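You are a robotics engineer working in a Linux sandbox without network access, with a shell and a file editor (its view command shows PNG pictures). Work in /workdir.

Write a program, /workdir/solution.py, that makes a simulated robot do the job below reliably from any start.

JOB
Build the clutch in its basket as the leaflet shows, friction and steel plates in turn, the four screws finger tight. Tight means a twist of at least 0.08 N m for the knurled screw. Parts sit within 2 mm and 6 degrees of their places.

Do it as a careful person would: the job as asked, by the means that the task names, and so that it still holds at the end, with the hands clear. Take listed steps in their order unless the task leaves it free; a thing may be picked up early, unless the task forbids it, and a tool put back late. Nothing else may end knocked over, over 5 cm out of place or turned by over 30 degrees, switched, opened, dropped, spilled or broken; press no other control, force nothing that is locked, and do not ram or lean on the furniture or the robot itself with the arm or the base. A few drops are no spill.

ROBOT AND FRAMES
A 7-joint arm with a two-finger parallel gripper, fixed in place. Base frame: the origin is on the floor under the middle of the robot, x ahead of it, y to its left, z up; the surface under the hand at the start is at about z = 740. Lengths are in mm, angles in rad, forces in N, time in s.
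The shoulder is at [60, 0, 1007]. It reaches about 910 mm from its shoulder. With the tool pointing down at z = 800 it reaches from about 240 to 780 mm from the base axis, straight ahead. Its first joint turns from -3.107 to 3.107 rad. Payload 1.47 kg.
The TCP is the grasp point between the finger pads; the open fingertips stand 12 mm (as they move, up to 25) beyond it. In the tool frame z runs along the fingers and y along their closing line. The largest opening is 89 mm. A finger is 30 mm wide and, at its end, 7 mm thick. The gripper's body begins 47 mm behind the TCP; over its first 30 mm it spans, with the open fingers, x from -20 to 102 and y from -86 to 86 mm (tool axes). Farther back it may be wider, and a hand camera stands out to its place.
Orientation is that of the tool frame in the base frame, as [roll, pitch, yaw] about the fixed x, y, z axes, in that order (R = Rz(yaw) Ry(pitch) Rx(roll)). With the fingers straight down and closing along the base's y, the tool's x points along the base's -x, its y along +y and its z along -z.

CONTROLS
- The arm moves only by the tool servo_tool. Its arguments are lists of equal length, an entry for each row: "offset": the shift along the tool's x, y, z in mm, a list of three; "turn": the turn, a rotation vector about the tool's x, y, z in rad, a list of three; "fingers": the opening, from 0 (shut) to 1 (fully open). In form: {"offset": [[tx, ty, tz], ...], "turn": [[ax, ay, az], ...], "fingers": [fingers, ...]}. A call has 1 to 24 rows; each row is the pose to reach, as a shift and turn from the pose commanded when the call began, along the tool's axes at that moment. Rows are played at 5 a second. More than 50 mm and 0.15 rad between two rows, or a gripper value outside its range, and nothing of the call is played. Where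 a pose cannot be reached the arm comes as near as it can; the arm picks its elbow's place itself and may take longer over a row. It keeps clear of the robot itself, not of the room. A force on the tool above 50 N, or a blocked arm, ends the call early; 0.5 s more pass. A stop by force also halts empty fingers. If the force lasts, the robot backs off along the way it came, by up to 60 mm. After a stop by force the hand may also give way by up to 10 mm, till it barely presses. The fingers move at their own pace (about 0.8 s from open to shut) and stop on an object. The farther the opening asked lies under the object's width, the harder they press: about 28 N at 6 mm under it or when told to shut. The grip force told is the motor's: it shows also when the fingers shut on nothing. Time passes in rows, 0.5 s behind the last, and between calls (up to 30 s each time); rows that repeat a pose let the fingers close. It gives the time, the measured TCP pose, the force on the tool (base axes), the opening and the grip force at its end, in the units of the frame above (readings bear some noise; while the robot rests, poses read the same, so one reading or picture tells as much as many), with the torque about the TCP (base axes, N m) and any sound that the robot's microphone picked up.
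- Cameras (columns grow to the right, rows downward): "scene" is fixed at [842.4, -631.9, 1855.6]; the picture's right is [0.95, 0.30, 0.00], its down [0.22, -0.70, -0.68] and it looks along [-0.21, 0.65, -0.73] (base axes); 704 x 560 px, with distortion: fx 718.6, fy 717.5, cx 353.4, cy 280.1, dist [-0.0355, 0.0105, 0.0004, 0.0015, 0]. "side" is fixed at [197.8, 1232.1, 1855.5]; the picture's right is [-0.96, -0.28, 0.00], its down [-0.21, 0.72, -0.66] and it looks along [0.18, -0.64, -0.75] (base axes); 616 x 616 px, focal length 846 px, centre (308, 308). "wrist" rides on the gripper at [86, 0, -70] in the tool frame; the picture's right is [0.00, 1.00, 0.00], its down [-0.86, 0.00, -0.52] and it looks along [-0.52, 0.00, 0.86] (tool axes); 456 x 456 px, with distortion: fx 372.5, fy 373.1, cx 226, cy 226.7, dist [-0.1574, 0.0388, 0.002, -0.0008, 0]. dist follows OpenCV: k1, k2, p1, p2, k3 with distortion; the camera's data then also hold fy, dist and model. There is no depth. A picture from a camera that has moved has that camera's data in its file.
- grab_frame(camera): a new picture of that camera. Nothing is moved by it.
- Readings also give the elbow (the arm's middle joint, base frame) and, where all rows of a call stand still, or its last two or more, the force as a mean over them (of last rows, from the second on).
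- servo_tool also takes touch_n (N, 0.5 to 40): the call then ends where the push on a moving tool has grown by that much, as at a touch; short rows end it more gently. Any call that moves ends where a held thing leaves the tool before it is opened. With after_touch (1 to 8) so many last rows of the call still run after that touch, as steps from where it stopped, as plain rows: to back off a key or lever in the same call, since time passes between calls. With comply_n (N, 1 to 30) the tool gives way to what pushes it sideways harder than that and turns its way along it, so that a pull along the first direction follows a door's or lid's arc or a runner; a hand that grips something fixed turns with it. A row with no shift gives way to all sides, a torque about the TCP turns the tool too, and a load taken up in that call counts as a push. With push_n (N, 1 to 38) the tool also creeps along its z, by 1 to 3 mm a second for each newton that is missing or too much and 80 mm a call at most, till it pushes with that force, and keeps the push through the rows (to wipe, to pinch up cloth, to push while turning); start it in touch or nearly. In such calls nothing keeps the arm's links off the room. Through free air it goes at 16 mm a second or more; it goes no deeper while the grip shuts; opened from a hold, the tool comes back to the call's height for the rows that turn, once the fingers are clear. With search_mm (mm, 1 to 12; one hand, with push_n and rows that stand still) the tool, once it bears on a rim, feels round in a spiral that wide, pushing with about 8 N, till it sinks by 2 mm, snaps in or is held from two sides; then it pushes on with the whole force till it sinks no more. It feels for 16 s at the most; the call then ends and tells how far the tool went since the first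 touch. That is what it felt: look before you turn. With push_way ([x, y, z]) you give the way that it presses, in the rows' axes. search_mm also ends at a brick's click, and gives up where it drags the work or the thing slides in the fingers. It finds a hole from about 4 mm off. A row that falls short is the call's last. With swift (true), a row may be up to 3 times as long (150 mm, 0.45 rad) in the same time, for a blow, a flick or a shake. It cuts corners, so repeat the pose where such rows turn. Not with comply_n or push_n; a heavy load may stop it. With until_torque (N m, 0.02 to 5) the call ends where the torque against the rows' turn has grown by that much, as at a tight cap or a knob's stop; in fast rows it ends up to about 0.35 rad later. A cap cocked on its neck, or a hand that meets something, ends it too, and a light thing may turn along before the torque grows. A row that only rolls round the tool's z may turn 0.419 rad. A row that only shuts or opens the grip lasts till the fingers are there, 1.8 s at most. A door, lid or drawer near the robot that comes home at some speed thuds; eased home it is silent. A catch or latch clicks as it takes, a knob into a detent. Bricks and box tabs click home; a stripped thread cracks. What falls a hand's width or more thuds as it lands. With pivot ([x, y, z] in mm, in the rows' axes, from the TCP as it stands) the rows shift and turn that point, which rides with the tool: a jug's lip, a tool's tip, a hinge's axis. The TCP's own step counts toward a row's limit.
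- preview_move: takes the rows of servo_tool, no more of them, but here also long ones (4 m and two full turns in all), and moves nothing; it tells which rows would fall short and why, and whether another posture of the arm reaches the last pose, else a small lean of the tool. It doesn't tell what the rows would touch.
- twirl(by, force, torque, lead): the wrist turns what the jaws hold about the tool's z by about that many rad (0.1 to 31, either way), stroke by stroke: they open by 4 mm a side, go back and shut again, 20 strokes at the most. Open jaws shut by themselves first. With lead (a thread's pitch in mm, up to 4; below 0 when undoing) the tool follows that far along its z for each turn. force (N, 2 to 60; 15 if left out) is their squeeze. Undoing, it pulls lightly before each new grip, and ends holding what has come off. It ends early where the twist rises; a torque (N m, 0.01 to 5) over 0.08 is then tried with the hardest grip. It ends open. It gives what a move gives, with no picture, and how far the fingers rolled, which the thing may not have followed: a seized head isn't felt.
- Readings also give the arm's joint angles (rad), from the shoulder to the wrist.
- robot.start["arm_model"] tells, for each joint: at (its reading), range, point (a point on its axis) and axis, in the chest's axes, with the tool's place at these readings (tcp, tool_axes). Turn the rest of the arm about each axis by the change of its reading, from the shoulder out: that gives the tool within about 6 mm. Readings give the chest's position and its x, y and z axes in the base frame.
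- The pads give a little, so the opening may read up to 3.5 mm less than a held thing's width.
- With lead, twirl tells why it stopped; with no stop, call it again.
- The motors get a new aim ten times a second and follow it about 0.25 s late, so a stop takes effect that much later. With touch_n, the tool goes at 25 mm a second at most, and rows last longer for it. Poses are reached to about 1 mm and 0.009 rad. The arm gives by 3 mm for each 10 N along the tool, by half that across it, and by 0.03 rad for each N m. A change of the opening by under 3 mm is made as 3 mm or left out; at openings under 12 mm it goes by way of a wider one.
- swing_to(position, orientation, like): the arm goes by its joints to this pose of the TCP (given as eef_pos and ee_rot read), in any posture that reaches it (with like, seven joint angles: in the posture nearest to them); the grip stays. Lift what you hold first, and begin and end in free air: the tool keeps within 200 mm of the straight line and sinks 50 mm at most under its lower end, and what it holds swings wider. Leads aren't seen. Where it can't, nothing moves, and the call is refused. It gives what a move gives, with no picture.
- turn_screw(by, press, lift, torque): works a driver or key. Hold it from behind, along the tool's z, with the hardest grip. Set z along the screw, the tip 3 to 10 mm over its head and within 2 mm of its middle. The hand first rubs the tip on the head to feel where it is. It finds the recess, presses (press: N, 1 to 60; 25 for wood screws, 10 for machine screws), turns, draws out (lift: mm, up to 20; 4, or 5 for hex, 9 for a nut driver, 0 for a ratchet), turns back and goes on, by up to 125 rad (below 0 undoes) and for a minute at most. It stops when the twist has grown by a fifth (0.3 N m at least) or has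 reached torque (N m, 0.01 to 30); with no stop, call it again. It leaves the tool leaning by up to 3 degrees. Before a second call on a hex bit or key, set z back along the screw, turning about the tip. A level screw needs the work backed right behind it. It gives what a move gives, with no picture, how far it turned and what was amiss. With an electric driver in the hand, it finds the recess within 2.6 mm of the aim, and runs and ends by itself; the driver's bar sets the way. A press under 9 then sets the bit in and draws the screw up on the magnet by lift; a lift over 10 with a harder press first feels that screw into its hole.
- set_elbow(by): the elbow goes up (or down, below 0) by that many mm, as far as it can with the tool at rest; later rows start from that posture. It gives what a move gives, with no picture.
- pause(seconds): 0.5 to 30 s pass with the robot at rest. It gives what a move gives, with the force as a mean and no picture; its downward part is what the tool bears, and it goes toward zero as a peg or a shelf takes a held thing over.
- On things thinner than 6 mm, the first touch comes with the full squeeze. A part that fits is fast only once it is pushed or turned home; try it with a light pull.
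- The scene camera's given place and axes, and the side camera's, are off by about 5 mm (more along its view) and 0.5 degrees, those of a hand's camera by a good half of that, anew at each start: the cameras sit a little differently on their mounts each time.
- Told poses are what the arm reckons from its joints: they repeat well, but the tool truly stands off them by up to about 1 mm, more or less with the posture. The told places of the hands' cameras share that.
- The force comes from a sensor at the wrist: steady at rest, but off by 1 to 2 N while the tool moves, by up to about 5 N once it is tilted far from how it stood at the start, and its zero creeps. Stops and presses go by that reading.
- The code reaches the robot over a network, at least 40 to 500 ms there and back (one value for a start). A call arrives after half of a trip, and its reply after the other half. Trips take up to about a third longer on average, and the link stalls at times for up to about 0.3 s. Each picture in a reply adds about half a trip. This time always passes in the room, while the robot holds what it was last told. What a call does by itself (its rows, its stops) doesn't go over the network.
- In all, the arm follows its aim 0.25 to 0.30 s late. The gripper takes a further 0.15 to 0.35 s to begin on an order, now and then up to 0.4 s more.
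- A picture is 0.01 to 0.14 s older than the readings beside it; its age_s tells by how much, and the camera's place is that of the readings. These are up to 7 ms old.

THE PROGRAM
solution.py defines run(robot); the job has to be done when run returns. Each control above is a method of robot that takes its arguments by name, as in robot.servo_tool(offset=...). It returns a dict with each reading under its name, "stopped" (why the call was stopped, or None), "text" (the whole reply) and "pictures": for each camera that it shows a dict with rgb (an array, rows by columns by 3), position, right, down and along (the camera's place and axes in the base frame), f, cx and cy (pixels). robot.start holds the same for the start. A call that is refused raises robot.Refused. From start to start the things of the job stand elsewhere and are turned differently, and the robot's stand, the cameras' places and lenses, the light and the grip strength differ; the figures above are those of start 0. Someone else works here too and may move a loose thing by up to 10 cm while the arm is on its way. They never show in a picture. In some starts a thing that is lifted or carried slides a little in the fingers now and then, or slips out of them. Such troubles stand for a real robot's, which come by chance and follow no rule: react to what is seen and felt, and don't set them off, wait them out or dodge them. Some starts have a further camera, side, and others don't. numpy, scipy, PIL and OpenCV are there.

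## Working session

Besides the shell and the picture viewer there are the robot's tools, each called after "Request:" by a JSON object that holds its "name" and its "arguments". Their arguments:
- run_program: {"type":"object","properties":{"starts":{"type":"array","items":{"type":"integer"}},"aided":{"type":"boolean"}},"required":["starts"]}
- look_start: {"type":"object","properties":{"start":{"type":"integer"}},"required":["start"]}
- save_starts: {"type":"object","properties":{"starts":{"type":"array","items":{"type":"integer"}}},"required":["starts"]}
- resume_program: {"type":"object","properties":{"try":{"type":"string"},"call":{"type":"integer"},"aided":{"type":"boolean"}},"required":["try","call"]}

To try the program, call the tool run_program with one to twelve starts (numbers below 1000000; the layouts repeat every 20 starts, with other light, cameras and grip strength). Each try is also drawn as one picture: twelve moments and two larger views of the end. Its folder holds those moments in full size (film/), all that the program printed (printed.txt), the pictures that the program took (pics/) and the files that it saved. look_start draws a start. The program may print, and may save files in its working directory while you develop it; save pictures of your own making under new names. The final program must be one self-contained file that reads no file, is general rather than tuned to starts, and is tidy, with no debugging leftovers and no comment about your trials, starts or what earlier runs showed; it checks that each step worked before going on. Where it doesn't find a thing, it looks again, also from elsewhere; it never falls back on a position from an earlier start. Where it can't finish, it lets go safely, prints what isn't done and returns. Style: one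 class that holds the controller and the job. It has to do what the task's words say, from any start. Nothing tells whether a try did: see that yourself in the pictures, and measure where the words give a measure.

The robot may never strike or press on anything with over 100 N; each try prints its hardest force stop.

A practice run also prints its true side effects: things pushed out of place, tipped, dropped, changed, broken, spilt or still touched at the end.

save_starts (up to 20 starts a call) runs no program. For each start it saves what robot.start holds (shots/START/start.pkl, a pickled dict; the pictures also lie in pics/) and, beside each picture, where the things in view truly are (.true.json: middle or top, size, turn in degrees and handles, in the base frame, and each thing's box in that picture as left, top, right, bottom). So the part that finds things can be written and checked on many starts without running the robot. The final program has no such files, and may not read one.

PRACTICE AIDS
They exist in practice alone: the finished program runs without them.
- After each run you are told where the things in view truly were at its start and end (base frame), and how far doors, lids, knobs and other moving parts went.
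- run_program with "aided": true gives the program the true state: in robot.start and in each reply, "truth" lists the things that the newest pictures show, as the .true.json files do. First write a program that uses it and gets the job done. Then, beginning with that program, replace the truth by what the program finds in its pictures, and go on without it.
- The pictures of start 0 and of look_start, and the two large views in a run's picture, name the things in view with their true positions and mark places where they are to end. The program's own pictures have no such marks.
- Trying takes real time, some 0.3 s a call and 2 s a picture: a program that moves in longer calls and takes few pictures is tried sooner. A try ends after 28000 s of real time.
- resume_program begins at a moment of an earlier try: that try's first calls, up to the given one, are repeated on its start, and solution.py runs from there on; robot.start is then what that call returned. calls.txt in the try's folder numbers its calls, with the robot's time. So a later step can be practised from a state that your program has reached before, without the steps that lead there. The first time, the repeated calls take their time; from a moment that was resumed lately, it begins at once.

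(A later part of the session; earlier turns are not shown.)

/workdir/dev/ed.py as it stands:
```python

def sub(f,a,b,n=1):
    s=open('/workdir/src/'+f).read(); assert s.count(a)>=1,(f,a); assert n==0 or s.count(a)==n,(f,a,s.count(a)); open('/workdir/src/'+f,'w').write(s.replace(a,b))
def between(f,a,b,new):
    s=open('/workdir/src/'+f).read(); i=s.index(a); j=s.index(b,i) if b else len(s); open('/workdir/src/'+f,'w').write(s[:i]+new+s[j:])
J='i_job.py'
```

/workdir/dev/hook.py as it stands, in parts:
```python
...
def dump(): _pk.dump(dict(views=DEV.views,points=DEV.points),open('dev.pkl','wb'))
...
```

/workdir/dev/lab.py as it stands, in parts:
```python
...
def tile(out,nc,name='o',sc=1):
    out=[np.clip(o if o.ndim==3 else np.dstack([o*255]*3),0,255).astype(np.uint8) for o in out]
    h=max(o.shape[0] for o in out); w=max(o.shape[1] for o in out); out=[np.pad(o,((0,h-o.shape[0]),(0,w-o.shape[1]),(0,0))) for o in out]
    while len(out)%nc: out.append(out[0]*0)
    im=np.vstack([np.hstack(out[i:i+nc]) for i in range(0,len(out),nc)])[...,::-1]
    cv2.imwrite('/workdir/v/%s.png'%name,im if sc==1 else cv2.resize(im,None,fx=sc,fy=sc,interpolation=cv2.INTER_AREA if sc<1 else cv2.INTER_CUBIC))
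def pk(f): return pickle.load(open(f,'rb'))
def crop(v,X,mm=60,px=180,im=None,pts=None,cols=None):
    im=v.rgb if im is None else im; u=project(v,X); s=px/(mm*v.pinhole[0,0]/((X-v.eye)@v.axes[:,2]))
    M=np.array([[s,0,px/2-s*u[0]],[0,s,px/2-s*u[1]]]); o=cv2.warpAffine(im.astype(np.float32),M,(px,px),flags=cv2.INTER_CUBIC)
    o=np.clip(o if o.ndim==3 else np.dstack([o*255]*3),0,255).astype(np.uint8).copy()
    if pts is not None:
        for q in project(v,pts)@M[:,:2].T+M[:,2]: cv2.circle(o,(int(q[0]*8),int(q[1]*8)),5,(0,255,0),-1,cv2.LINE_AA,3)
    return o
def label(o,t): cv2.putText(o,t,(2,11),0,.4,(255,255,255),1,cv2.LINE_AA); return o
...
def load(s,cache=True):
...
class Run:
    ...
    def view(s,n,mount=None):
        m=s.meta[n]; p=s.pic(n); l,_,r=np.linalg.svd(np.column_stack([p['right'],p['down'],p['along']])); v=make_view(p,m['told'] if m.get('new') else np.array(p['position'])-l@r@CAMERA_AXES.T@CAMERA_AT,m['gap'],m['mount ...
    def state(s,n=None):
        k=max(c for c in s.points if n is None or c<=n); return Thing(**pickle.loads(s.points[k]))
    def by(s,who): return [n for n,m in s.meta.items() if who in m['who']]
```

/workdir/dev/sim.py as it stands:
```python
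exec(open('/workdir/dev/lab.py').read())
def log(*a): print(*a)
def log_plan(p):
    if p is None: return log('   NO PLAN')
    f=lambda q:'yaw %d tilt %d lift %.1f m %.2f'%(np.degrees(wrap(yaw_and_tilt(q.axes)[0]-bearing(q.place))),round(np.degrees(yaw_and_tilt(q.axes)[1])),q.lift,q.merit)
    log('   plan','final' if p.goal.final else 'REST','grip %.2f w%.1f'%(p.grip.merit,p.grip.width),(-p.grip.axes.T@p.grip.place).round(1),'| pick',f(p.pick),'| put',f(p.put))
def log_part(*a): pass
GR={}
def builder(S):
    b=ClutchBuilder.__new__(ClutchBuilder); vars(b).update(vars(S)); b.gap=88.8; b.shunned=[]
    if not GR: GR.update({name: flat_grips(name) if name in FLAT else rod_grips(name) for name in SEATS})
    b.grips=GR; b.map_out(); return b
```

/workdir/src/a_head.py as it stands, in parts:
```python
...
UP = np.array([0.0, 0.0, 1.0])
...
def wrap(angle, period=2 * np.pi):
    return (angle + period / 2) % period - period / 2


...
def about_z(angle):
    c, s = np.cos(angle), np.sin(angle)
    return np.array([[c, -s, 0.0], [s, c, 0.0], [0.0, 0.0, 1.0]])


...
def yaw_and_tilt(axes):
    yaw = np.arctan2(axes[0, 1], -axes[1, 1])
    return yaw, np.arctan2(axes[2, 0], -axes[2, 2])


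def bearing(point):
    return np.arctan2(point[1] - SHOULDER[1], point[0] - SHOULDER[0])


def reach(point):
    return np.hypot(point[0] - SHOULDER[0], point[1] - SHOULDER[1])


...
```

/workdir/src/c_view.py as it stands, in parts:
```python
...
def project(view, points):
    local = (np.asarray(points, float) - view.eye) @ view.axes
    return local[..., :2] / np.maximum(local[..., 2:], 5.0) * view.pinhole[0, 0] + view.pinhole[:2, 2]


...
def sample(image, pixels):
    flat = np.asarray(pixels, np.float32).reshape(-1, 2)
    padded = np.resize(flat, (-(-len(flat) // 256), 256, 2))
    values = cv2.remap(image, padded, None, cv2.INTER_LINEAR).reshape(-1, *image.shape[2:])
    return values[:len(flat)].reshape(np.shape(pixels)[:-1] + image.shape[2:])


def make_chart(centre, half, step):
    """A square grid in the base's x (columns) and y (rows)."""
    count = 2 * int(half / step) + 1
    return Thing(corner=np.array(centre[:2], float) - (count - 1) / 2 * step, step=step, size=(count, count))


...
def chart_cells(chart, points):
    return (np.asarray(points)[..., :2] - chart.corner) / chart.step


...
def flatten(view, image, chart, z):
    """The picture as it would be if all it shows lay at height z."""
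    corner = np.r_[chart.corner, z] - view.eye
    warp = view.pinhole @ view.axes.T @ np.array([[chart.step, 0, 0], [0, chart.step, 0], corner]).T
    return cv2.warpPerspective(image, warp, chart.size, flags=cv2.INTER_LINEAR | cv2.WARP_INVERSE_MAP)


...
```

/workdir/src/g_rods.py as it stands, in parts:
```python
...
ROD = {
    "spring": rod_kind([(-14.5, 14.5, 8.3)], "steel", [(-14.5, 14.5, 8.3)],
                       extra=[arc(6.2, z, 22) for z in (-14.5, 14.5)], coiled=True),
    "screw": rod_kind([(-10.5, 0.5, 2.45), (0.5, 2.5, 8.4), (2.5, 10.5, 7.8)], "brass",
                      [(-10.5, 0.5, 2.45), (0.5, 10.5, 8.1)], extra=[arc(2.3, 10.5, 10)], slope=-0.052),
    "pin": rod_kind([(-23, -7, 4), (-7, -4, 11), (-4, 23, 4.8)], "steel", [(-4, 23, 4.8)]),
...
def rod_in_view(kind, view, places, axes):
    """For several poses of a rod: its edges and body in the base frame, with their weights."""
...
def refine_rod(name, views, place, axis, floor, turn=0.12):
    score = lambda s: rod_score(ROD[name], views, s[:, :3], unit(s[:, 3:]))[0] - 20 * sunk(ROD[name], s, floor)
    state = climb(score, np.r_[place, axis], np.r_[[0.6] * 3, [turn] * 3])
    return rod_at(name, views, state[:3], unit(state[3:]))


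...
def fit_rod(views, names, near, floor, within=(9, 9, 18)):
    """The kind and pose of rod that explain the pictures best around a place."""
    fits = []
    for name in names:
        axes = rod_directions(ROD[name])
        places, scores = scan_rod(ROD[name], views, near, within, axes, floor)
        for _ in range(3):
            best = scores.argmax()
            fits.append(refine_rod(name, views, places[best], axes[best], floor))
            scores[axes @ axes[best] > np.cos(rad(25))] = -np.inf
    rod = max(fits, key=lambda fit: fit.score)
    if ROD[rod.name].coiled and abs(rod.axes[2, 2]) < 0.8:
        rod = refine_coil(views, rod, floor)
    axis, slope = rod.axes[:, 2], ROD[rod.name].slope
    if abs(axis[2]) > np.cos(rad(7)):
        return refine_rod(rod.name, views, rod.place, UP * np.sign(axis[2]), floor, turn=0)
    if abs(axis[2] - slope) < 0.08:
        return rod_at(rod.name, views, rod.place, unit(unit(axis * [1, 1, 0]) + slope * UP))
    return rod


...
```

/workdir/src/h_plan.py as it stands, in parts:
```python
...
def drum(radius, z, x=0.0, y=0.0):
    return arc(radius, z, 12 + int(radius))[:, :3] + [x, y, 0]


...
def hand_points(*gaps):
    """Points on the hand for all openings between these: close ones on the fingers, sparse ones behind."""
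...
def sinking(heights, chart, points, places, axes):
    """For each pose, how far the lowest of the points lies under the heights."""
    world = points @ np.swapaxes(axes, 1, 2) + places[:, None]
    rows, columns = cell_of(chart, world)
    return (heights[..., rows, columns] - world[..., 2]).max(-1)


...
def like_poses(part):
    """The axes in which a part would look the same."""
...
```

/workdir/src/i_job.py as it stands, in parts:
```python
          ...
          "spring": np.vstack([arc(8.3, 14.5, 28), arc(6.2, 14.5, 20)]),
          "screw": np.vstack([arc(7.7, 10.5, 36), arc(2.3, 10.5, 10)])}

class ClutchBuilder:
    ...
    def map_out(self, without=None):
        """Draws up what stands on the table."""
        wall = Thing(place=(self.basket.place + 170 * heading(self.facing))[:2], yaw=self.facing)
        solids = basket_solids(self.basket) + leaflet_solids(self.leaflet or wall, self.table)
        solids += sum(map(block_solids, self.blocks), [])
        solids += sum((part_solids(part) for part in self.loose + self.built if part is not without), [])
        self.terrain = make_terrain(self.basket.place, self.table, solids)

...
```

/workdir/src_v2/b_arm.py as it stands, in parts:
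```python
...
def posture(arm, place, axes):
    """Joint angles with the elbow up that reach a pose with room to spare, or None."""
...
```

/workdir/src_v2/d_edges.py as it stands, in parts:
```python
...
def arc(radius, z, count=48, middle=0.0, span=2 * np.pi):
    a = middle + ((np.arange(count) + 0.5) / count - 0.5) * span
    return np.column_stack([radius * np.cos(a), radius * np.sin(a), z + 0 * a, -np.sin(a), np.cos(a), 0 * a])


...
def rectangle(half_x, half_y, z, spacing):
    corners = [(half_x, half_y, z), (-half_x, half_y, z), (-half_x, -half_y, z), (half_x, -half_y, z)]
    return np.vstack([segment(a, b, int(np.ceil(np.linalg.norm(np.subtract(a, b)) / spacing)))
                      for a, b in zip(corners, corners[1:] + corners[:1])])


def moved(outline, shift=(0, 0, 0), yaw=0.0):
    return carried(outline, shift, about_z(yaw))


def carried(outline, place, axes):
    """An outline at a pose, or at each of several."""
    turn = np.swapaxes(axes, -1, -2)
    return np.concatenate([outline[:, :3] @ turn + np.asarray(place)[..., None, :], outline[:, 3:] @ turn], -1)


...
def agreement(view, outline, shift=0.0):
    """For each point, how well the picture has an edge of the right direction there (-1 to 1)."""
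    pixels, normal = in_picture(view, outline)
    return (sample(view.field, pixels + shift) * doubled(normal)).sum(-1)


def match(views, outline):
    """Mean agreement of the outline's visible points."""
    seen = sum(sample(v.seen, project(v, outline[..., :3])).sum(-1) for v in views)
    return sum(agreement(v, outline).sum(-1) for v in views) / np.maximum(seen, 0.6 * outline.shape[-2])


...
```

```bash
cd /workdir; cat > /tmp/a.py <<'E'
exec(open('/workdir/dev/sim.py').read())
R=Run('032_start32')
ns=[n for n in R.by('measure') if 1117<n<=1126]+[n for n in R.by('measure') if 1290<n<=1300]
print(ns)
out=[]
S=R.state(1117)
for b in S.blocks: print(b.place,b.half,b.height, np.degrees(np.arctan2(b.axes[1,0],b.axes[0,0])), b.axes.T@(np.array([506,180.5,760])-b.place))
for n in ns:
    v=R.view(n); out.append(crop(v,np.array([506,180.5,762]),70,300))
tile(out,3)
E
python3 /tmp/a.py; sed -n 286,296p runs/032_start32*/log.txt
```

```text
[1120, 1123, 1126, 1294, 1297, 1300]
[203.58 534.28 740.44] (147.5, 131.7) 6 40.232921592561716 [   2.37 -465.41   19.56]
[680.37  52.73 740.44] (147.5, 131.7) 6 42.329134533833184 [-42.88 211.88  19.56]
[364.12 390.38 740.44] (150, 24) 8 44.8989662776876 [ -47.64 -248.82   19.56]
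[560.88 237.96 740.44] (150, 24) 20 45.57077907313474 [-79.44  -1.03  19.56]
1126 fit screw [506.1 180.5 767.4] [-0.16  0.01 -0.99] 0.72 
1126    plan REST grip -0.28 w4.9 [-16.9   0.   22.4] | pick yaw 19 tilt 74 lift 0.0 m 0.88 | put yaw -28 tilt -10 lift 1.0 m 0.92
1131    last look [-0.47  0.75  0.  ] 0.79
1138    picked 0.9 0.0 4.9 [2.1, 0.1, 2.1] 22.4 
1140 == screw 18 clock 1849 real 2756
1152 fit screw [765.6 350.  748.4] [ 0.94  0.34 -0.05] 0.62 
1152    plan REST grip -0.09 w16.2 [-10.8   0.   19.2] | pick yaw -6 tilt 27 lift 0.0 m 1.00 | put yaw 75 tilt 30 lift 0.0 m 0.95
1156    last look [-0.51  0.2  -0.  ] 0.58
1162    picked -0.0 16.9 16.2 [-0.1, 0.8, 0.1] 21.2 
1168    hold [0.17 0.08 0.19] [ 0. -0.  0.] 0.58 16.9
1171    put 0.7 [-0.39 -0.15  0.68] [0.5, 0.2, 0.4] 
```

View /workdir/v/o.png

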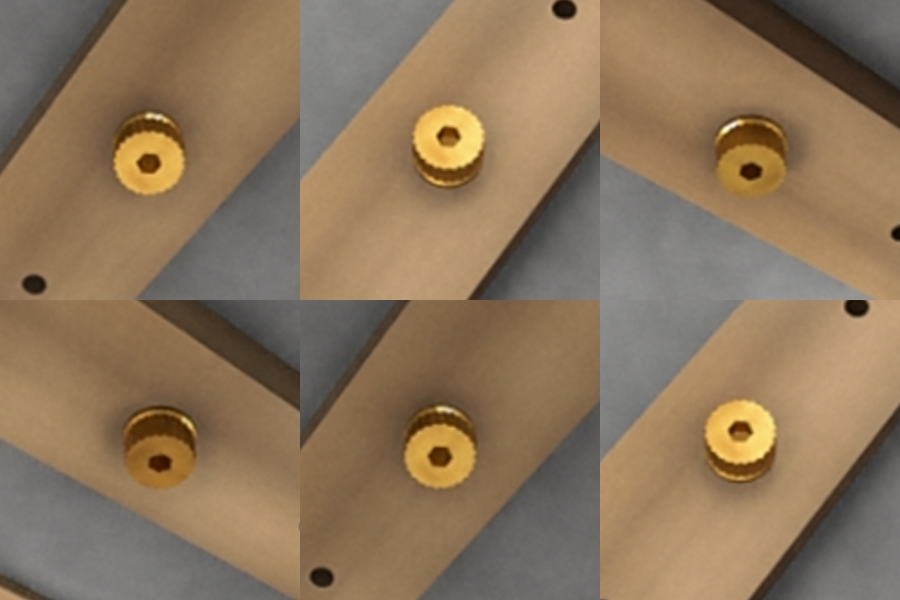

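```bash
cd /workdir; cat > /tmp/a.py <<'E'
exec(open('/workdir/dev/sim.py').read())
R=Run('032_start32')
M=R.by('measure')
out=[]
S=R.state(1117); b=S.blocks[3]
for c in (1126,1413,1571,1697):
    ns=[n for n in M if n<=c][-3:]
    vs=[R.view(n) for n in ns]
    v=max(vs,key=lambda v:-v.axes[2,2])
    ch=make_chart([506,180.5],90,0.45)
    im=flatten(v,v.rgb,ch,757).clip(0,255).astype(np.uint8).copy()
    for q in chart_cells(ch,carried(rectangle(150,24,17,3),b.place,b.axes)): cv2.circle(im,(int(q[0]),int(q[1])),1,(0,255,0),-1)
    out.append(label(im,str(c)))
tile(out,2)
E
python3 /tmp/a.py; cat runs/032_start32*/printed.txt | tail -5; ls runs/032_start32*
```

```text
Not finished: the screw could not be built in. Not built in: screw. Screws not tight: 1.
calls 1754 clock 2978.0 real 4217 built 19 surveys 1
calls.txt
dev.pkl
film
film.png
log.txt
pics
printed.txt
solution.py
```

View /workdir/v/o.png

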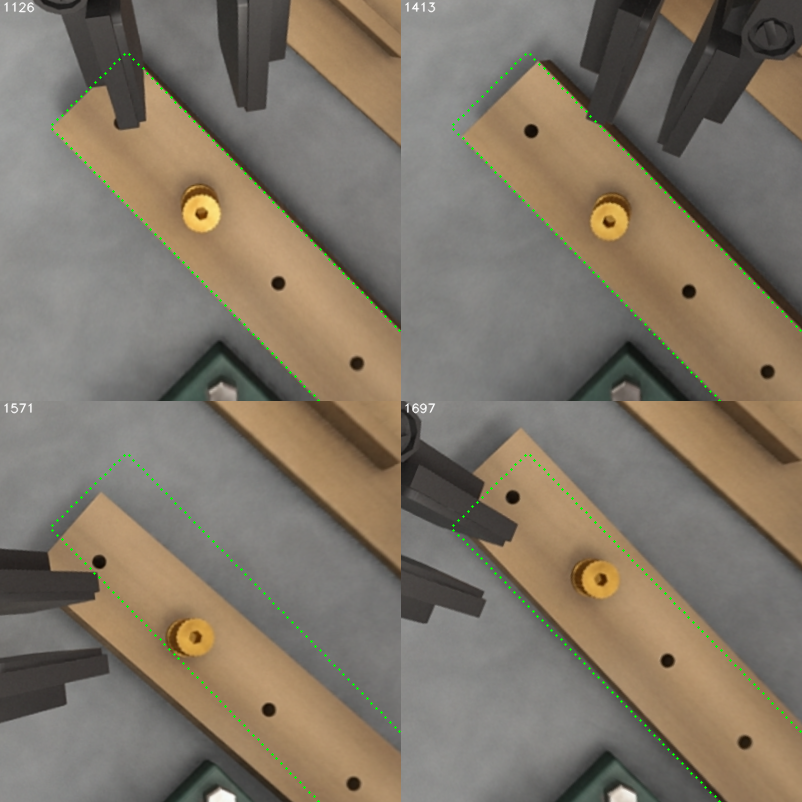

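```bash
cd /workdir; python3 - <<'E'
import json,glob
f=sorted(glob.glob('/workdir/shots/*/pics/*scene*.true.json'))[0]
T=json.load(open(f)); print(f)
T=T if isinstance(T,list) else T.get('things',T)
for t in T: print({k:t[k] for k in t if k not in('box',)})
E
cat > /tmp/a.py <<'E'
exec(open('/workdir/dev/sim.py').read())
import re
data=[]
for d in sorted(glob.glob('/workdir/runs/03[0-2]_*')):
    if not os.path.exists(d+'/dev.pkl'): continue
    name=d.split('/')[-1]
    try: R=Run(name)
    except Exception as e: print(name,e); continue
    M=R.by('measure')
    last=None
    for l in open(d+'/log.txt'):
        w=l.split()
        if len(w)>2 and w[1]=='fit' and w[2]=='screw':
            c=int(w[0]); p,a=[np.array([float(x) for x in s.split()]) for s in re.findall(r'\[([^\]]*)\]',l)[:2]]
            ns=[n for n in M if c-16<n<=c][-3:]
            data.append((name,c,ns,p,a,float(l.split('|')[0].split()[-1])))
print(len(data)); pickle.dump(data,open('/tmp/screws.pkl','wb'))
for d in data:
    if abs(d[4][2])>.8 and d[3][2]>755 and d[1]<1400: print(d)
E
python3 /tmp/a.py
```

```text
/workdir/shots/0/pics/000_scene.true.json
{'name': 'thrust washer', 'centre': [503.0, 457.0, 758.0], 'size': [38.0, 38.0, 3.0], 'yaw': -45.0, 'tilt': 0, 'foot_top_z': [757.0, 760.0]}
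{'name': 'clutch hub', 'centre': [473.0, 243.0, 761.0], 'size': [112.0, 112.0, 42.0], 'yaw': -142.0, 'tilt': 0, 'foot_top_z': [740.0, 782.0]}
{'name': 'friction plate', 'centre': [184.0, 523.0, 757.0], 'size': [125.0, 125.0, 3.0], 'yaw': -25.0, 'tilt': 0, 'foot_top_z': [756.0, 759.0]}
{'name': 'steel plate', 'centre': [694.0, 108.0, 757.0], 'size': [113.0, 113.0, 2.0], 'yaw': -46.0, 'tilt': 0, 'foot_top_z': [756.0, 758.0]}
{'name': 'friction plate', 'centre': [283.0, 416.0, 757.0], 'size': [125.0, 125.0, 3.0], 'yaw': -21.0, 'tilt': 0, 'foot_top_z': [756.0, 759.0]}
{'name': 'steel plate', 'centre': [795.0, 2.0, 757.0], 'size': [113.0, 113.0, 2.0], 'yaw': -39.0, 'tilt': 0, 'foot_top_z': [756.0, 758.0]}
{'name': 'friction plate', 'centre': [299.0, 629.0, 757.0], 'size': [125.0, 125.0, 3.0], 'yaw': -17.0, 'tilt': 0, 'foot_top_z': [756.0, 759.0]}
{'name': 'steel plate', 'centre': [908.0, 110.0, 757.0], 'size': [113.0, 113.0, 2.0], 'yaw': -32.0, 'tilt': 0, 'foot_top_z': [756.0, 758.0]}
{'name': 'friction plate', 'centre': [397.0, 521.0, 757.0], 'size': [125.0, 125.0, 3.0], 'yaw': -13.0, 'tilt': 0, 'foot_top_z': [756.0, 759.0]}
{'name': 'push pin', 'centre': [726.0, 386.0, 763.0], 'size': [22.0, 22.0, 46.0], 'yaw': -107.0, 'tilt': 0, 'foot_top_z': [740.0, 786.0]}
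{'name': 'thrust bearing', 'centre': [719.0, 317.0, 769.0], 'size': [24.0, 24.0, 5.0], 'yaw': -45.0, 'tilt': 0, 'foot_top_z': [767.0, 772.0]}
{'name': 'pressure plate', 'centre': [807.0, 216.0, 761.0], 'size': [113.0, 113.0, 30.0], 'yaw': -41.0, 'tilt': 0, 'foot_top_z': [746.0, 776.0]}
{'name': 'clutch spring', 'centre': [449.0, 345.0, 755.0], 'size': [17.0, 17.0, 30.0], 'yaw': 54.0, 'tilt': 0, 'foot_top_z': [740.0, 770.0]}
{'name': 'clutch spring', 'centre': [562.0, 434.0, 765.0], 'size': [17.0, 17.0, 30.0], 'yaw': 96.0, 'tilt': 0, 'foot_top_z': [750.0, 780.0]}
{'name': 'clutch spring', 'centre': [520.0, 292.0, 751.0], 'size': [17.0, 17.0, 30.0], 'yaw': 139.0, 'tilt': 81, 'foot_top_z': [738.0, 763.0]}
{'name': 'clutch spring', 'centre': [360.0, 268.0, 755.0], 'size': [17.0, 17.0, 30.0], 'yaw': 86.0, 'tilt': 0, 'foot_top_z': [740.0, 770.0]}
149
('032_start30', 147, [141, 144, 147], array([489.7, 152.5, 767.7]), array([-0.11,  0.12, -0.99]), 0.58)
('032_start30', 1269, [1263, 1266, 1269], array([490. , 153.1, 767.8]), array([-0.17, -0.05, -0.98]), 0.73)
('032_start30', 1290, [1284, 1287, 1290], array([487.5, 147.8, 769. ]), array([-0.05, -0.14, -0.99]), 0.55)
('032_start30', 1388, [1382, 1385, 1388], array([480.5, 297.9, 836. ]), array([0., 0., 1.]), 0.56)
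('032_start32', 150, [144, 147, 150], array([505.6, 180.7, 768.2]), array([ 0.,  0., -1.]), 0.72)
('032_start32', 1126, [1120, 1123, 1126], array([506.1, 180.5, 767.4]), array([-0.16,  0.01, -0.99]), 0.72)
('032_start32', 1300, [1294, 1297, 1300], array([503.2, 182.8, 767.4]), array([ 0.23,  0.  , -0.97]), 0.73)
('032_start32', 1322, [1316, 1319, 1322], array([505. , 184.7, 767.2]), array([ 0.12,  0.14, -0.98]), 0.52)
('032_start32', 1344, [1337, 1340, 1344], array([505.5, 185.3, 768.4]), array([ 0.,  0., -1.]), 0.72)
('032_start32', 1367, [1361, 1364, 1367], array([505.9, 185.6, 767.3]), array([-0.13, -0.21, -0.97]), 0.72)
('032_start32', 1391, [1385, 1388, 1391], array([504.5, 185.3, 767.5]), array([ 0.18, -0.13, -0.97]), 0.59)
('032_start33', 144, [138, 141, 144], array([279.5, 293.6, 758.4]), array([0., 0., 1.]), -0.13)
('032_start33', 169, [162, 165, 169], array([130.5, 306.3, 795.3]), array([-0.12,  0.26,  0.96]), -0.19)
('032_start34', 122, [116, 119, 122], array([546.1,  -2.7, 767.6]), array([-0.18, -0.15, -0.97]), 0.69)
('032_start34', 983, [977, 980, 983], array([546.1,  -2.6, 767.5]), array([-0.24, -0.04, -0.97]), 0.59)
('032_start34', 1186, [1180, 1183, 1186], array([544.4,  -9.1, 767.9]), array([-0.21,  0.12, -0.97]), 0.57)
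('032_start34', 1210, [1204, 1207, 1210], array([542.8,  -8.1, 768. ]), array([ 0.21, -0.1 , -0.97]), 0.55)
('032_start34', 1234, [1228, 1231, 1234], array([544.4,  -8.4, 767.8]), array([-0.18, -0.2 , -0.96]), 0.7)
('032_start34', 1258, [1252, 1255, 1258], array([551. , -18.4, 768.3]), array([ 0.11, -0.21, -0.97]), 0.7)
('032_start34', 1281, [1275, 1278, 1281], array([551.2, -18.3, 768. ]), array([ 0.07, -0.23, -0.97]), 0.7)
('032_start34', 1308, [1300, 1304, 1308], array([551.3, -18.2, 768. ]), array([ 0.03, -0.17, -0.98]), 0.72)
('032_start34', 1340, [1334, 1337, 1340], array([545.1, -22.3, 767.6]), array([ 0.18, -0.12, -0.98]), 0.57)
('032_start34', 1387, [1381, 1384, 1387], array([541.7, -28.5, 769.1]), array([-0.11, -0.09, -0.99]), 0.59)
```

```bash
cd /workdir; nproc; cat > /tmp/a.py <<'E'
exec(open('/workdir/dev/sim.py').read())
data=pk('/tmp/screws.pkl'); RS={}
for name,c,ns,p,a,m in data:
    if abs(a[2])>.9 and p[2]<790 and m>.4 and c<1300:
        R=RS.get(name) or RS.setdefault(name,Run(name))
        vs=[R.view(n) for n in ns]
        head=p+5.5*a
        r=[refine_rod('screw',vs,head-5.5*s*UP,s*UP,700,turn=0) for s in (1,-1)]
        print(name[-2:],c,p,a[2],m,'| up',r[0].place,round(r[0].score),round(r[0].match,2),'| down',r[1].place,round(r[1].score),round(r[1].match,2))
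E
python3 /tmp/a.py
```

```text
2
29 117 [601.3 371.6 751. ] -1.0 0.73 | up [601.13 371.34 739.09] 184 0.59 | down [601.28 371.56 751.02] 277 0.73
29 126 [738.1 258.  750.1] -1.0 0.76 | up [737.85 257.81 739.1 ] 202 0.61 | down [738.08 258.03 750.11] 286 0.76
29 137 [618.5 418.  750.3] -1.0 0.72 | up [618.21 417.9  739.24] 192 0.62 | down [618.43 418.07 750.12] 276 0.72
29 807 [737.4 258.  750.3] -1.0 0.65 | up [737.64 258.25 738.88] 179 0.57 | down [737.39 258.01 750.39] 248 0.65
29 962 [601.1 371.4 750.9] -1.0 0.69 | up [601.28 371.31 739.08] 178 0.57 | down [601.16 371.39 750.86] 264 0.69
29 1115 [618.5 417.9 750.4] -1.0 0.72 | up [618.14 417.93 739.55] 192 0.62 | down [618.46 417.91 750.41] 279 0.72
30 120 [626.7 318.6 751.3] -1.0 0.76 | up [626.62 318.54 740.14] 189 0.61 | down [626.71 318.6  751.29] 291 0.76
30 129 [332.4  94.3 751.1] -1.0 0.58 | up [332.16  94.66 739.71] 168 0.54 | down [332.41  94.32 751.11] 221 0.58
30 138 [377.4  65.7 750.9] -1.0 0.62 | up [377.36  65.78 739.56] 157 0.51 | down [377.39  65.71 750.91] 239 0.62
30 147 [489.7 152.5 767.7] -0.99 0.58 | up [489.15 152.84 759.18] 190 0.61 | down [489.24 153.32 768.75] 213 0.55
30 931 [626.6 319.  751.2] -1.0 0.77 | up [626.59 318.8  739.94] 192 0.62 | down [626.61 319.02 751.21] 297 0.77
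30 1093 [377.2  66.  750.6] -1.0 0.73 | up [377.22  65.89 739.7 ] 187 0.6 | down [377.17  65.94 750.67] 280 0.73
30 1256 [332.4  94.8 751.3] -1.0 0.67 | up [332.32  94.68 739.81] 173 0.56 | down [332.37  94.76 751.27] 259 0.67
30 1269 [490.  153.1 767.8] -0.98 0.73 | up [489.56 152.72 759.21] 230 0.74 | down [488.99 152.8  768.41] 272 0.71
30 1290 [487.5 147.8 769. ] -0.99 0.55 | up [487.27 147.4  759.83] 180 0.58 | down [487.08 147.48 768.9 ] 204 0.53
31 118 [448.9 173.3 750.1] -1.0 0.73 | up [448.74 173.26 738.85] 192 0.61 | down [448.83 173.3  750.23] 278 0.73
31 129 [589.9 518.9 750.6] -1.0 0.74 | up [589.85 518.67 739.04] 208 0.62 | down [589.9  518.89 750.6 ] 274 0.74
31 138 [418.8 146.4 750.2] -1.0 0.78 | up [418.98 146.55 739.02] 197 0.64 | down [418.88 146.43 750.09] 300 0.78
31 147 [489.   76.5 750.4] -1.0 0.76 | up [488.94  76.73 739.28] 199 0.64 | down [488.99  76.54 750.36] 287 0.76
31 804 [418.5 146.5 749.9] -1.0 0.77 | up [418.9  146.73 739.  ] 197 0.64 | down [418.52 146.5  749.93] 297 0.77
31 965 [488.8  76.4 750.2] -1.0 0.78 | up [488.86  76.77 738.75] 198 0.65 | down [488.8   76.47 750.31] 300 0.78
31 1119 [589.9 518.7 750.4] -1.0 0.69 | up [589.39 518.72 739.32] 218 0.66 | down [589.9  518.7  750.39] 257 0.69
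31 1152 [410.9 325.3 749.7] -1.0 0.68 | up [410.67 325.32 738.68] 177 0.58 | down [410.9 325.3 749.7] 260 0.68
31 1219 [448.9 173.6 750.3] -1.0 0.67 | up [449.02 173.32 738.54] 180 0.59 | down [448.91 173.62 750.29] 259 0.67
32 122 [521.5 502.6 750.3] -1.0 0.76 | up [521.44 502.11 738.8 ] 193 0.63 | down [521.46 502.59 750.29] 293 0.76
32 132 [746.5 419.6 750.3] -1.0 0.76 | up [746.1  419.29 740.63] 219 0.67 | down [746.51 419.61 750.34] 290 0.76
32 150 [505.6 180.7 768.2] -1.0 0.72 | up [505.61 180.82 759.11] 228 0.74 | down [505.61 180.67 768.17] 277 0.72
32 806 [746.6 419.5 751.3] -1.0 0.77 | up [745.94 419.15 741.08] 216 0.66 | down [746.61 419.54 751.19] 292 0.77
32 965 [521.4 502.1 750.7] -1.0 0.77 | up [521.41 502.   738.99] 200 0.65 | down [521.38 502.05 750.72] 297 0.77
32 1126 [506.1 180.5 767.4] -0.99 0.72 | up [505.73 180.56 759.19] 234 0.76 | down [505.46 180.52 768.29] 274 0.71
33 117 [457.6 688.5 749.8] -1.0 0.71 | up [457.54 688.58 739.19] 211 0.69 | down [457.65 688.48 749.68] 271 0.71
33 126 [420.8 671.4 751.4] -1.0 0.67 | up [420.61 671.36 740.08] 206 0.66 | down [420.78 671.45 751.29] 254 0.67
33 948 [457.9 688.4 750.2] -1.0 0.64 | up [457.62 688.43 739.01] 203 0.65 | down [457.89 688.45 750.22] 242 0.64
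33 1159 [420.9 671.4 750.9] -1.0 0.59 | up [420.8  671.36 740.11] 186 0.6 | down [420.89 671.48 750.92] 222 0.59
34 122 [546.1  -2.7 767.6] -0.97 0.69 | up [545.36  -2.89 759.28] 224 0.72 | down [545.51  -3.17 768.73] 260 0.67
34 131 [806.4 219.3 751.3] -1.0 0.7 | up [805.79 219.13 740.99] 190 0.61 | down [806.27 219.28 751.4 ] 265 0.7
34 142 [841.3 265.5 751.4] -1.0 0.68 | up [840.86 265.14 740.84] 201 0.65 | down [841.31 265.48 751.34] 259 0.68
34 832 [806.5 219.9 751.1] -1.0 0.78 | up [805.93 219.19 741.06] 224 0.68 | down [806.53 219.83 751.16] 295 0.78
34 983 [546.1  -2.6 767.5] -0.97 0.59 | up [545.47  -2.81 759.13] 201 0.65 | down [545.23  -2.66 768.46] 226 0.59
34 1009 [841.2 264.9 752. ] -1.0 0.75 | up [841.22 264.87 741.06] 232 0.71 | down [841.09 264.95 752.12] 283 0.75
34 1186 [544.4  -9.1 767.9] -0.97 0.57 | up [544.03  -8.58 759.68] 191 0.62 | down [543.71  -8.38 768.76] 206 0.54
34 1210 [542.8  -8.1 768. ] -0.97 0.55 | up [543.49  -8.57 759.25] 188 0.61 | down [543.61  -8.39 769.03] 203 0.53
34 1234 [544.4  -8.4 767.8] -0.96 0.7 | up [544.01  -8.78 759.09] 227 0.73 | down [543.85  -8.53 768.82] 268 0.7
34 1258 [551.  -18.4 768.3] -0.97 0.7 | up [551.16 -18.94 759.53] 225 0.73 | down [551.44 -18.88 769.41] 266 0.69
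34 1281 [551.2 -18.3 768. ] -0.97 0.7 | up [551.61 -18.86 759.39] 222 0.72 | down [551.44 -19.02 768.84] 270 0.7
```

```bash
cd /workdir; cat > /tmp/a.py <<'E'
exec(open('/workdir/dev/sim.py').read())
data=pk('/tmp/screws.pkl'); RS={}
K=ROD['screw']; rr=np.hypot(*K.edges[:,:2].T)
def ev(vs,r,sel):
    t=n=0
    for v in vs:
        e,w,_,_=rod_in_view(K,v,r.place[None],r.axes[:,2][None]); w=w[0]*sel; t+=(agreement(v,e[0])*w).sum(); n+=w.sum()
    return round(t/max(n,1e-6),2)
for name,c,ns,p,a,m in data:
    if abs(a[2])>.9 and p[2]<790 and m>.4 and c<1300:
        R=RS.get(name) or RS.setdefault(name,Run(name))
        vs=[R.view(n) for n in ns]
        head=p+5.5*a
        r=[refine_rod('screw',vs,head-5.5*s*UP,s*UP,700,turn=0) for s in (1,-1)]
        top=head+5*UP; top[:2]=r[0].place[:2]
        dk=[round(float(sample(v.light,project(v,top+drum(1,0))).mean()-np.median(sample(v.light,project(v,top+drum(5,0))))),2) for v in vs]
        print(name[-2:],c,p[2],'| recess',ev(vs,r[0],(rr<3)&(K.edges[:,2]>5)),'| shank',ev(vs,r[1],(rr<3)&(K.edges[:,2]<1)),'sides',ev(vs,r[1],(rr<3)&(K.edges[:,5]>.9)),dk)
E
python3 /tmp/a.py
```

```text
29 117 751.0 | recess 0.22 | shank 0.56 sides 0.63 [-0.2, -0.36, -0.28]
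29 126 750.1 | recess 0.29 | shank 0.53 sides 0.52 [0.33, -0.12, -0.12]
29 137 750.3 | recess 0.18 | shank 0.5 sides 0.59 [0.38, -0.27, -0.17]
29 807 750.3 | recess 0.03 | shank 0.48 sides 0.6 [0.21, -0.03, 0.51]
29 962 750.9 | recess 0.09 | shank 0.41 sides 0.49 [-0.3, -0.27, -0.06]
29 1115 750.4 | recess 0.21 | shank 0.55 sides 0.67 [0.47, -0.4, -0.11]
30 120 751.3 | recess 0.22 | shank 0.48 sides 0.44 [0.26, -0.46, -0.37]
30 129 751.1 | recess 0.41 | shank 0.55 sides 0.63 [-0.0, -0.95, 0.49]
30 138 750.9 | recess 0.36 | shank 0.53 sides 0.6 [0.08, -0.78, 0.35]
30 147 767.7 | recess 0.89 | shank 0.26 sides 0.07 [-1.38, -0.9, -0.83]
30 931 751.2 | recess 0.36 | shank 0.55 sides 0.66 [-0.01, -0.62, -0.17]
30 1093 750.6 | recess 0.2 | shank 0.55 sides 0.56 [-0.31, -0.65, 0.19]
30 1256 751.3 | recess 0.36 | shank 0.65 sides 0.72 [0.19, -0.89, 0.29]
30 1269 767.8 | recess 0.86 | shank 0.24 sides 0.11 [-1.01, -0.5, -0.93]
30 1290 769.0 | recess 0.77 | shank 0.22 sides 0.06 [-1.62, -1.13, -0.5]
31 118 750.1 | recess 0.28 | shank 0.47 sides 0.58 [-0.27, 0.28, 0.09]
31 129 750.6 | recess 0.33 | shank 0.57 sides 0.58 [0.14, -0.06, -0.37]
31 138 750.2 | recess 0.28 | shank 0.56 sides 0.66 [-0.37, -0.34, 0.13]
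31 147 750.4 | recess 0.16 | shank 0.45 sides 0.43 [-0.23, -0.38, 0.15]
31 804 749.9 | recess 0.27 | shank 0.5 sides 0.59 [0.03, -0.76, 0.27]
31 965 750.2 | recess 0.17 | shank 0.5 sides 0.55 [-0.11, -0.28, 0.14]
31 1119 750.4 | recess 0.39 | shank 0.48 sides 0.41 [0.23, -0.07, 0.1]
31 1152 749.7 | recess 0.32 | shank 0.51 sides 0.61 [0.08, 0.34, -0.47]
31 1219 750.3 | recess 0.45 | shank 0.5 sides 0.6 [0.26, -0.53, -0.23]
32 122 750.3 | recess 0.14 | shank 0.46 sides 0.39 [0.07, -0.42, -0.09]
32 132 750.3 | recess 0.37 | shank 0.48 sides 0.3 [0.26, 0.07, 0.23]
32 150 768.2 | recess 0.82 | shank 0.3 sides 0.14 [-1.14, -0.55, -1.29]
32 806 751.3 | recess 0.44 | shank 0.52 sides 0.46 [0.12, 0.07, 0.25]
32 965 750.7 | recess 0.23 | shank 0.47 sides 0.39 [-0.26, -0.2, -0.06]
32 1126 767.4 | recess 0.89 | shank 0.29 sides 0.1 [-1.19, -0.63, -0.86]
33 117 749.8 | recess 0.32 | shank 0.59 sides 0.51 [-0.29, -0.45, -0.08]
33 126 751.4 | recess 0.27 | shank 0.61 sides 0.62 [-0.39, -0.19, 0.35]
33 948 750.2 | recess 0.31 | shank 0.54 sides 0.54 [-0.07, -0.36, 0.37]
33 1159 750.9 | recess 0.23 | shank 0.57 sides 0.58 [0.44, -0.31, -0.26]
34 122 767.6 | recess 0.86 | shank 0.29 sides 0.08 [-0.71, -0.7, -1.21]
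34 131 751.3 | recess 0.28 | shank 0.55 sides 0.5 [0.41, -0.01, -0.15]
34 142 751.4 | recess 0.22 | shank 0.47 sides 0.56 [0.16, 0.43, 0.2]
34 832 751.1 | recess 0.27 | shank 0.57 sides 0.57 [0.1, -0.1, 0.25]
34 983 767.5 | recess 0.9 | shank 0.24 sides 0.07 [-0.98, -0.57, -1.12]
34 1009 752.0 | recess 0.36 | shank 0.51 sides 0.43 [0.39, -0.15, 0.1]
34 1186 767.9 | recess 0.87 | shank 0.29 sides 0.15 [-1.11, -0.72, -0.98]
34 1210 768.0 | recess 0.89 | shank 0.31 sides 0.14 [-0.97, -1.25, -0.67]
34 1234 767.8 | recess 0.83 | shank 0.24 sides 0.09 [-0.88, -0.3, -1.07]
34 1258 768.3 | recess 0.87 | shank 0.32 sides 0.1 [-0.76, -1.35, -0.42]
34 1281 768.0 | recess 0.88 | shank 0.29 sides 0.15 [-0.99, -1.49, -0.51]
```

```bash
cd /workdir; cat > /tmp/e.py <<'E'
exec(open('dev/ed.py').read())
sub('g_rods.py','''ROD = {
''','''RECESS = arc(2.3, 10.5, 10)
ROD = {
''')
sub('g_rods.py','extra=[arc(2.3, 10.5, 10)], slope','extra=[RECESS], slope')
sub('g_rods.py','''    axis, slope = rod.axes[:, 2], ROD[rod.name].slope
''','''    axis, slope = rod.axes[:, 2], ROD[rod.name].slope
    if rod.name == "screw" and axis[2] < -0.85:
        head_up = refine_rod("screw", views, rod.place + 5 * (axis - UP), UP, floor, turn=0)
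        if match(views, moved(RECESS, head_up.place)) > 0.62:
            return head_up
''')
sub(J,'np.vstack([arc(7.7, 10.5, 36), arc(2.3, 10.5, 10)])','np.vstack([arc(7.7, 10.5, 36), RECESS])')
E
python3 /tmp/e.py
cat > /tmp/a.py <<'E'
exec(open('/workdir/dev/sim.py').read())
data=pk('/tmp/screws.pkl'); RS={}
for name,c,ns,p,a,m in data:
    if a[2]<-.85 and p[2]<790 and m>.4 and (p[2]>760 or c<135):
        R=RS.get(name) or RS.setdefault(name,Run(name))
        vs=[R.view(n) for n in ns]; r=fit_rod(vs,['screw'],p,740.3)
        print(name[-2:],c,p[2],'->',r.place,r.axes[:,2],round(r.match,2))
out=[]
for name,c in (('032_start33',1367),('032_start34',1154)):
    R=Run(name); d=[d for d in data if d[0]==name and d[1]>=c][0]; print(d)
    for n in d[2]: out.append(crop(R.view(n),d[3],110,330))
tile(out,3)
E
python3 /tmp/a.py
```

```text
29 117 751.0 -> [601.25 371.53 750.97] [ 0.  0. -1.] 0.73
29 126 750.1 -> [738.07 258.02 750.11] [ 0.  0. -1.] 0.76
30 120 751.3 -> [626.73 318.61 751.31] [ 0.  0. -1.] 0.76
30 129 751.1 -> [332.39  94.32 751.18] [ 0.  0. -1.] 0.58
30 147 767.7 -> [489.18 152.88 759.2 ] [0. 0. 1.] 0.61
30 1269 767.8 -> [489.56 152.72 759.21] [0. 0. 1.] 0.74
30 1290 769.0 -> [487.25 147.37 759.89] [0. 0. 1.] 0.58
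30 1479 767.9 -> [487.15 147.46 759.13] [0. 0. 1.] 0.72
30 1503 768.0 -> [485.83 143.54 759.49] [0. 0. 1.] 0.72
30 1523 767.9 -> [484.49 143.19 759.49] [0. 0. 1.] 0.71
30 1536 767.6 -> [484.47 143.57 759.1 ] [0. 0. 1.] 0.72
30 1558 768.0 -> [478.71 141.43 759.4 ] [0. 0. 1.] 0.72
30 1580 767.9 -> [478.65 142.01 759.31] [0. 0. 1.] 0.6
30 1606 768.5 -> [477.82 146.29 759.38] [0. 0. 1.] 0.71
30 1619 768.1 -> [478.19 146.09 759.44] [0. 0. 1.] 0.71
30 1641 768.3 -> [477.81 139.73 759.41] [0. 0. 1.] 0.74
31 118 750.1 -> [448.81 173.32 750.29] [ 0.  0. -1.] 0.73
31 129 750.6 -> [589.93 518.9  750.63] [ 0.  0. -1.] 0.74
32 122 750.3 -> [521.47 502.56 750.31] [ 0.  0. -1.] 0.76
32 132 750.3 -> [746.5  419.61 750.37] [ 0.  0. -1.] 0.76
32 150 768.2 -> [505.6  180.81 759.11] [0. 0. 1.] 0.74
32 1126 767.4 -> [505.73 180.58 759.15] [0. 0. 1.] 0.76
32 1300 767.4 -> [503.91 182.5  758.69] [0. 0. 1.] 0.76
32 1322 767.2 -> [505.28 185.08 758.92] [0. 0. 1.] 0.59
32 1344 768.4 -> [505.67 185.1  759.15] [0. 0. 1.] 0.74
32 1367 767.3 -> [505.67 185.48 759.13] [0. 0. 1.] 0.74
32 1391 767.5 -> [505.13 184.95 759.01] [0. 0. 1.] 0.61
32 1413 767.3 -> [511.07 184.75 759.08] [0. 0. 1.] 0.73
32 1436 767.0 -> [508.72 178.33 759.14] [0. 0. 1.] 0.62
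32 1458 767.5 -> [509.15 178.51 758.63] [0. 0. 1.] 0.74
32 1479 767.3 -> [505.35 178.67 758.58] [0. 0. 1.] 0.75
32 1503 768.6 -> [505.65 177.14 758.58] [0. 0. 1.] 0.73
32 1524 767.2 -> [506.16 177.18 759.4 ] [0. 0. 1.] 0.73
32 1548 767.4 -> [497.93 187.94 759.05] [0. 0. 1.] 0.6
32 1571 767.6 -> [497.87 196.75 759.19] [0. 0. 1.] 0.74
32 1596 768.5 -> [499.88 190.88 758.4 ] [0. 0. 1.] 0.74
32 1621 768.4 -> [499.52 190.49 759.09] [0. 0. 1.] 0.74
32 1643 767.5 -> [499.37 191.02 759.36] [0. 0. 1.] 0.74
32 1667 767.0 -> [492.54 182.01 758.96] [0. 0. 1.] 0.75
32 1697 768.0 -> [499.7  169.48 759.38] [0. 0. 1.] 0.73
32 1717 767.4 -> [508.72 170.73 758.5 ] [0. 0. 1.] 0.75
32 1738 768.4 -> [508.99 170.79 758.95] [0. 0. 1.] 0.74
33 117 749.8 -> [457.62 688.48 749.83] [ 0.  0. -1.] 0.71
33 126 751.4 -> [420.78 671.45 751.31] [ 0.  0. -1.] 0.67
34 122 767.6 -> [545.38  -2.91 759.32] [0. 0. 1.] 0.72
34 131 751.3 -> [806.28 219.29 751.46] [ 0.  0. -1.] 0.7
34 983 767.5 -> [545.47  -2.8  759.14] [0. 0. 1.] 0.65
34 1186 767.9 -> [543.71  -8.51 759.31] [0. 0. 1.] 0.62
34 1210 768.0 -> [543.45  -8.57 759.25] [0. 0. 1.] 0.61
34 1234 767.8 -> [544.04  -8.8  759.1 ] [0. 0. 1.] 0.73
34 1258 768.3 -> [551.18 -18.98 759.49] [0. 0. 1.] 0.73
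34 1281 768.0 -> [551.73 -19.13 759.29] [0. 0. 1.] 0.72
34 1308 768.0 -> [551.44 -18.81 759.13] [0. 0. 1.] 0.74
34 1340 767.6 -> [545.78 -22.58 759.51] [0. 0. 1.] 0.62
34 1387 769.1 -> [541.38 -28.92 759.67] [0. 0. 1.] 0.65
34 1423 768.2 -> [541.62 -28.81 759.98] [0. 0. 1.] 0.73
34 1445 767.7 -> [535.15 -29.5  759.75] [0. 0. 1.] 0.69
('032_start33', 1367, [1360, 1363, 1367], array([170.7, 547.2, 748.5]), array([ 0.02,  1.  , -0.05]), 0.59)
('032_start34', 1164, [1158, 1161, 1164], array([654.2, 333.5, 751.2]), array([ 0.45,  0.83, -0.33]), 0.68)
```

View /workdir/v/o.png

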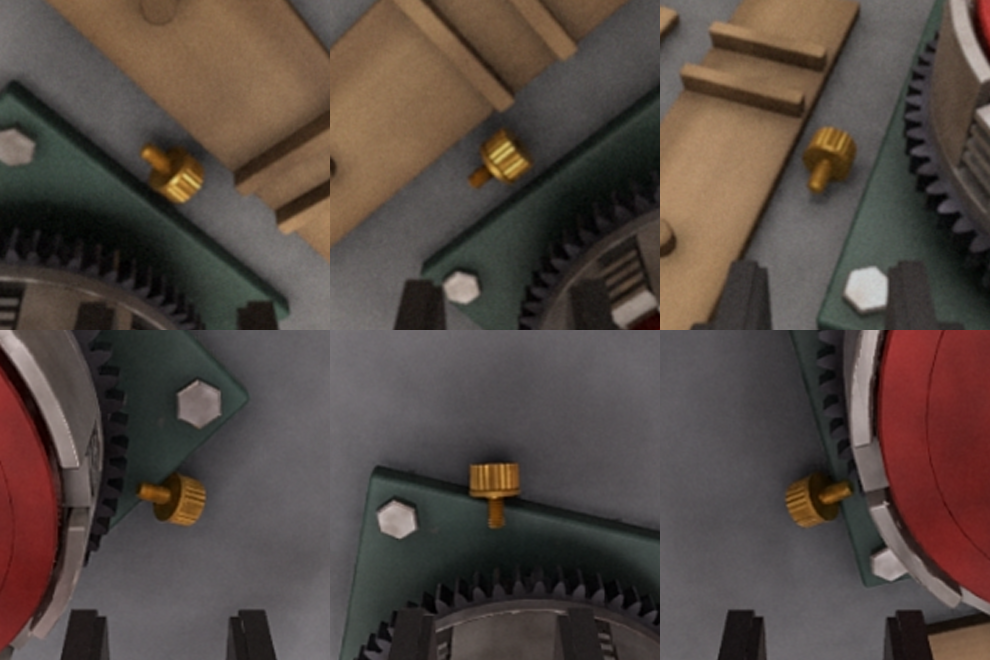

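```bash
cd /workdir; cat > /tmp/a.py <<'E'
exec(open('/workdir/dev/sim.py').read())
data=pk('/tmp/screws.pkl')
for name,c in (('032_start33',1367),('032_start34',1154)):
    R=Run(name); d=[d for d in data if d[0]==name and d[1]>=c][0]
    b=builder(R.state(d[1])); vs=[R.view(n) for n in d[2]]; r=fit_rod(vs,['screw'],d[3],b.table)
    b.loose=[p for p in b.loose if np.linalg.norm(p.place-r.place)>15]; b.map_out()
    print(name,'basket',b.basket.place,'facing',np.degrees(b.facing),'bearing',np.degrees(bearing(r.place)),'reach',reach(r.place),'leaflet local',about_z(b.facing).T@(np.r_[b.leaflet.place,740]-b.basket.place),np.degrees(b.leaflet.yaw-b.facing))
    poses=like_poses(r); rows=[]; hands={}
    for g in b.grips['screw']:
        if g.width not in hands: hands[g.width]=hand_points(g.width,g.free)
        axes=poses@g.axes; places=r.place+poses@g.place
        ok=(abs(axes[:,2,1])<.2)&(axes[:,2,2]<.05)&(axes[:,2,0]>-.65)
        if not ok.any(): continue
        axes,places=axes[ok],places[ok]; h=hands[g.width]
        cl=sinking(b.terrain.heights[0],b.terrain.chart,h.close,places,axes)+.7; sp=sinking(b.terrain.heights[-1],b.terrain.chart,h.sparse,places,axes)+5
        for i in range(len(axes)): rows.append((max(cl[i],sp[i]),cl[i],sp[i],g,places[i],axes[i]))
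    rows.sort(key=lambda x:x[0]); k=0; seen=set()
    for l,cl,sp,g,p,a in rows:
        y,t=yaw_and_tilt(a); key=(round(np.degrees(wrap(y-bearing(p)))/20),round(np.degrees(t)/10),g.width)
        if key in seen: continue
        seen.add(key); k+=1
        print('  lift %.1f close %.1f sparse %.1f w%.1f merit %.2f yaw %d tilt %d'%(l,cl,sp,g.width,g.merit,np.degrees(wrap(y-bearing(p))),np.degrees(t)),'reach',[posture(b.arm,p+u*UP,a) is not None for u in (0,25)])
        if k>11: break
E
python3 /tmp/a.py
```

```text
032_start33 basket [260.59 569.7  740.25] facing 90.03125144807484 bearing 78.55915459543334 reach 558.3094358857321 leaflet local [204.13 234.03  -0.25] 0.0
  lift 7.6 close 4.4 sparse 7.6 w4.9 merit -1.56 yaw 11 tilt 67 reach [False, False]
  lift 11.3 close 10.5 sparse 11.3 w16.2 merit -1.17 yaw 10 tilt 67 reach [False, False]
  lift 12.8 close 12.8 sparse 4.2 w4.9 merit -0.78 yaw -168 tilt -27 reach [True, True]
  lift 12.8 close 12.8 sparse 4.2 w4.9 merit -0.78 yaw 11 tilt 27 reach [True, True]
  lift 14.0 close 14.0 sparse 9.9 w4.9 merit -2.17 yaw 11 tilt 57 reach [False, False]
  lift 14.3 close 14.3 sparse 5.3 w4.9 merit -2.21 yaw 11 tilt 47 reach [True, True]
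  lift 14.6 close 14.6 sparse 7.0 w4.9 merit -1.16 yaw -168 tilt -37 reach [True, True]
  lift 14.6 close 14.6 sparse 1.6 w4.9 merit -1.16 yaw 11 tilt 37 reach [True, True]
  lift 19.7 close 19.7 sparse 13.6 w16.2 merit -1.18 yaw 10 tilt 57 reach [False, False]
  lift 26.2 close 5.5 sparse 26.2 w16.2 merit -1.15 yaw 10 tilt 77 reach [False, False]
  lift 27.1 close 4.8 sparse 27.1 w4.9 merit -1.41 yaw -169 tilt -7 reach [True, True]
  lift 27.1 close 4.8 sparse 27.1 w4.9 merit -1.41 yaw 10 tilt 7 reach [True, True]
032_start34 basket [622.21 254.67 740.65] facing 44.883779934323684 bearing 29.302993126158945 reach 681.2759786462835 leaflet local [214.34 151.25  -0.65] 1.0000000000000013
  lift 1.9 close 1.9 sparse -30.2 w16.2 merit -1.35 yaw -147 tilt 31 reach [False, False]
  lift 2.5 close 2.5 sparse -18.3 w16.2 merit -1.35 yaw -147 tilt 21 reach [False, False]
  lift 2.5 close 2.5 sparse -11.5 w16.2 merit -1.35 yaw 32 tilt -21 reach [False, False]
  lift 3.0 close 3.0 sparse -1.7 w16.2 merit -1.29 yaw -147 tilt 11 reach [False, False]
  lift 3.0 close 3.0 sparse -24.7 w16.2 merit -1.35 yaw 31 tilt -11 reach [False, False]
  lift 3.4 close 3.4 sparse -0.4 w16.2 merit -1.54 yaw 31 tilt 8 reach [True, True]
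  lift 3.6 close 3.6 sparse -24.2 w16.2 merit -1.34 yaw 32 tilt -1 reach [True, True]
  lift 9.5 close 3.6 sparse 9.5 w16.2 merit -1.31 yaw -147 tilt 1 reach [True, True]
  lift 14.5 close 5.5 sparse 14.5 w16.2 merit -0.51 yaw 32 tilt 18 reach [True, True]
  lift 18.0 close 2.4 sparse 18.0 w16.2 merit -1.53 yaw 32 tilt -31 reach [False, False]
  lift 21.1 close 4.9 sparse 21.1 w16.2 merit -1.23 yaw -147 tilt -8 reach [True, True]
  lift 29.2 close 27.5 sparse 29.2 w16.2 merit -0.59 yaw -147 tilt 41 reach [False, False]
```

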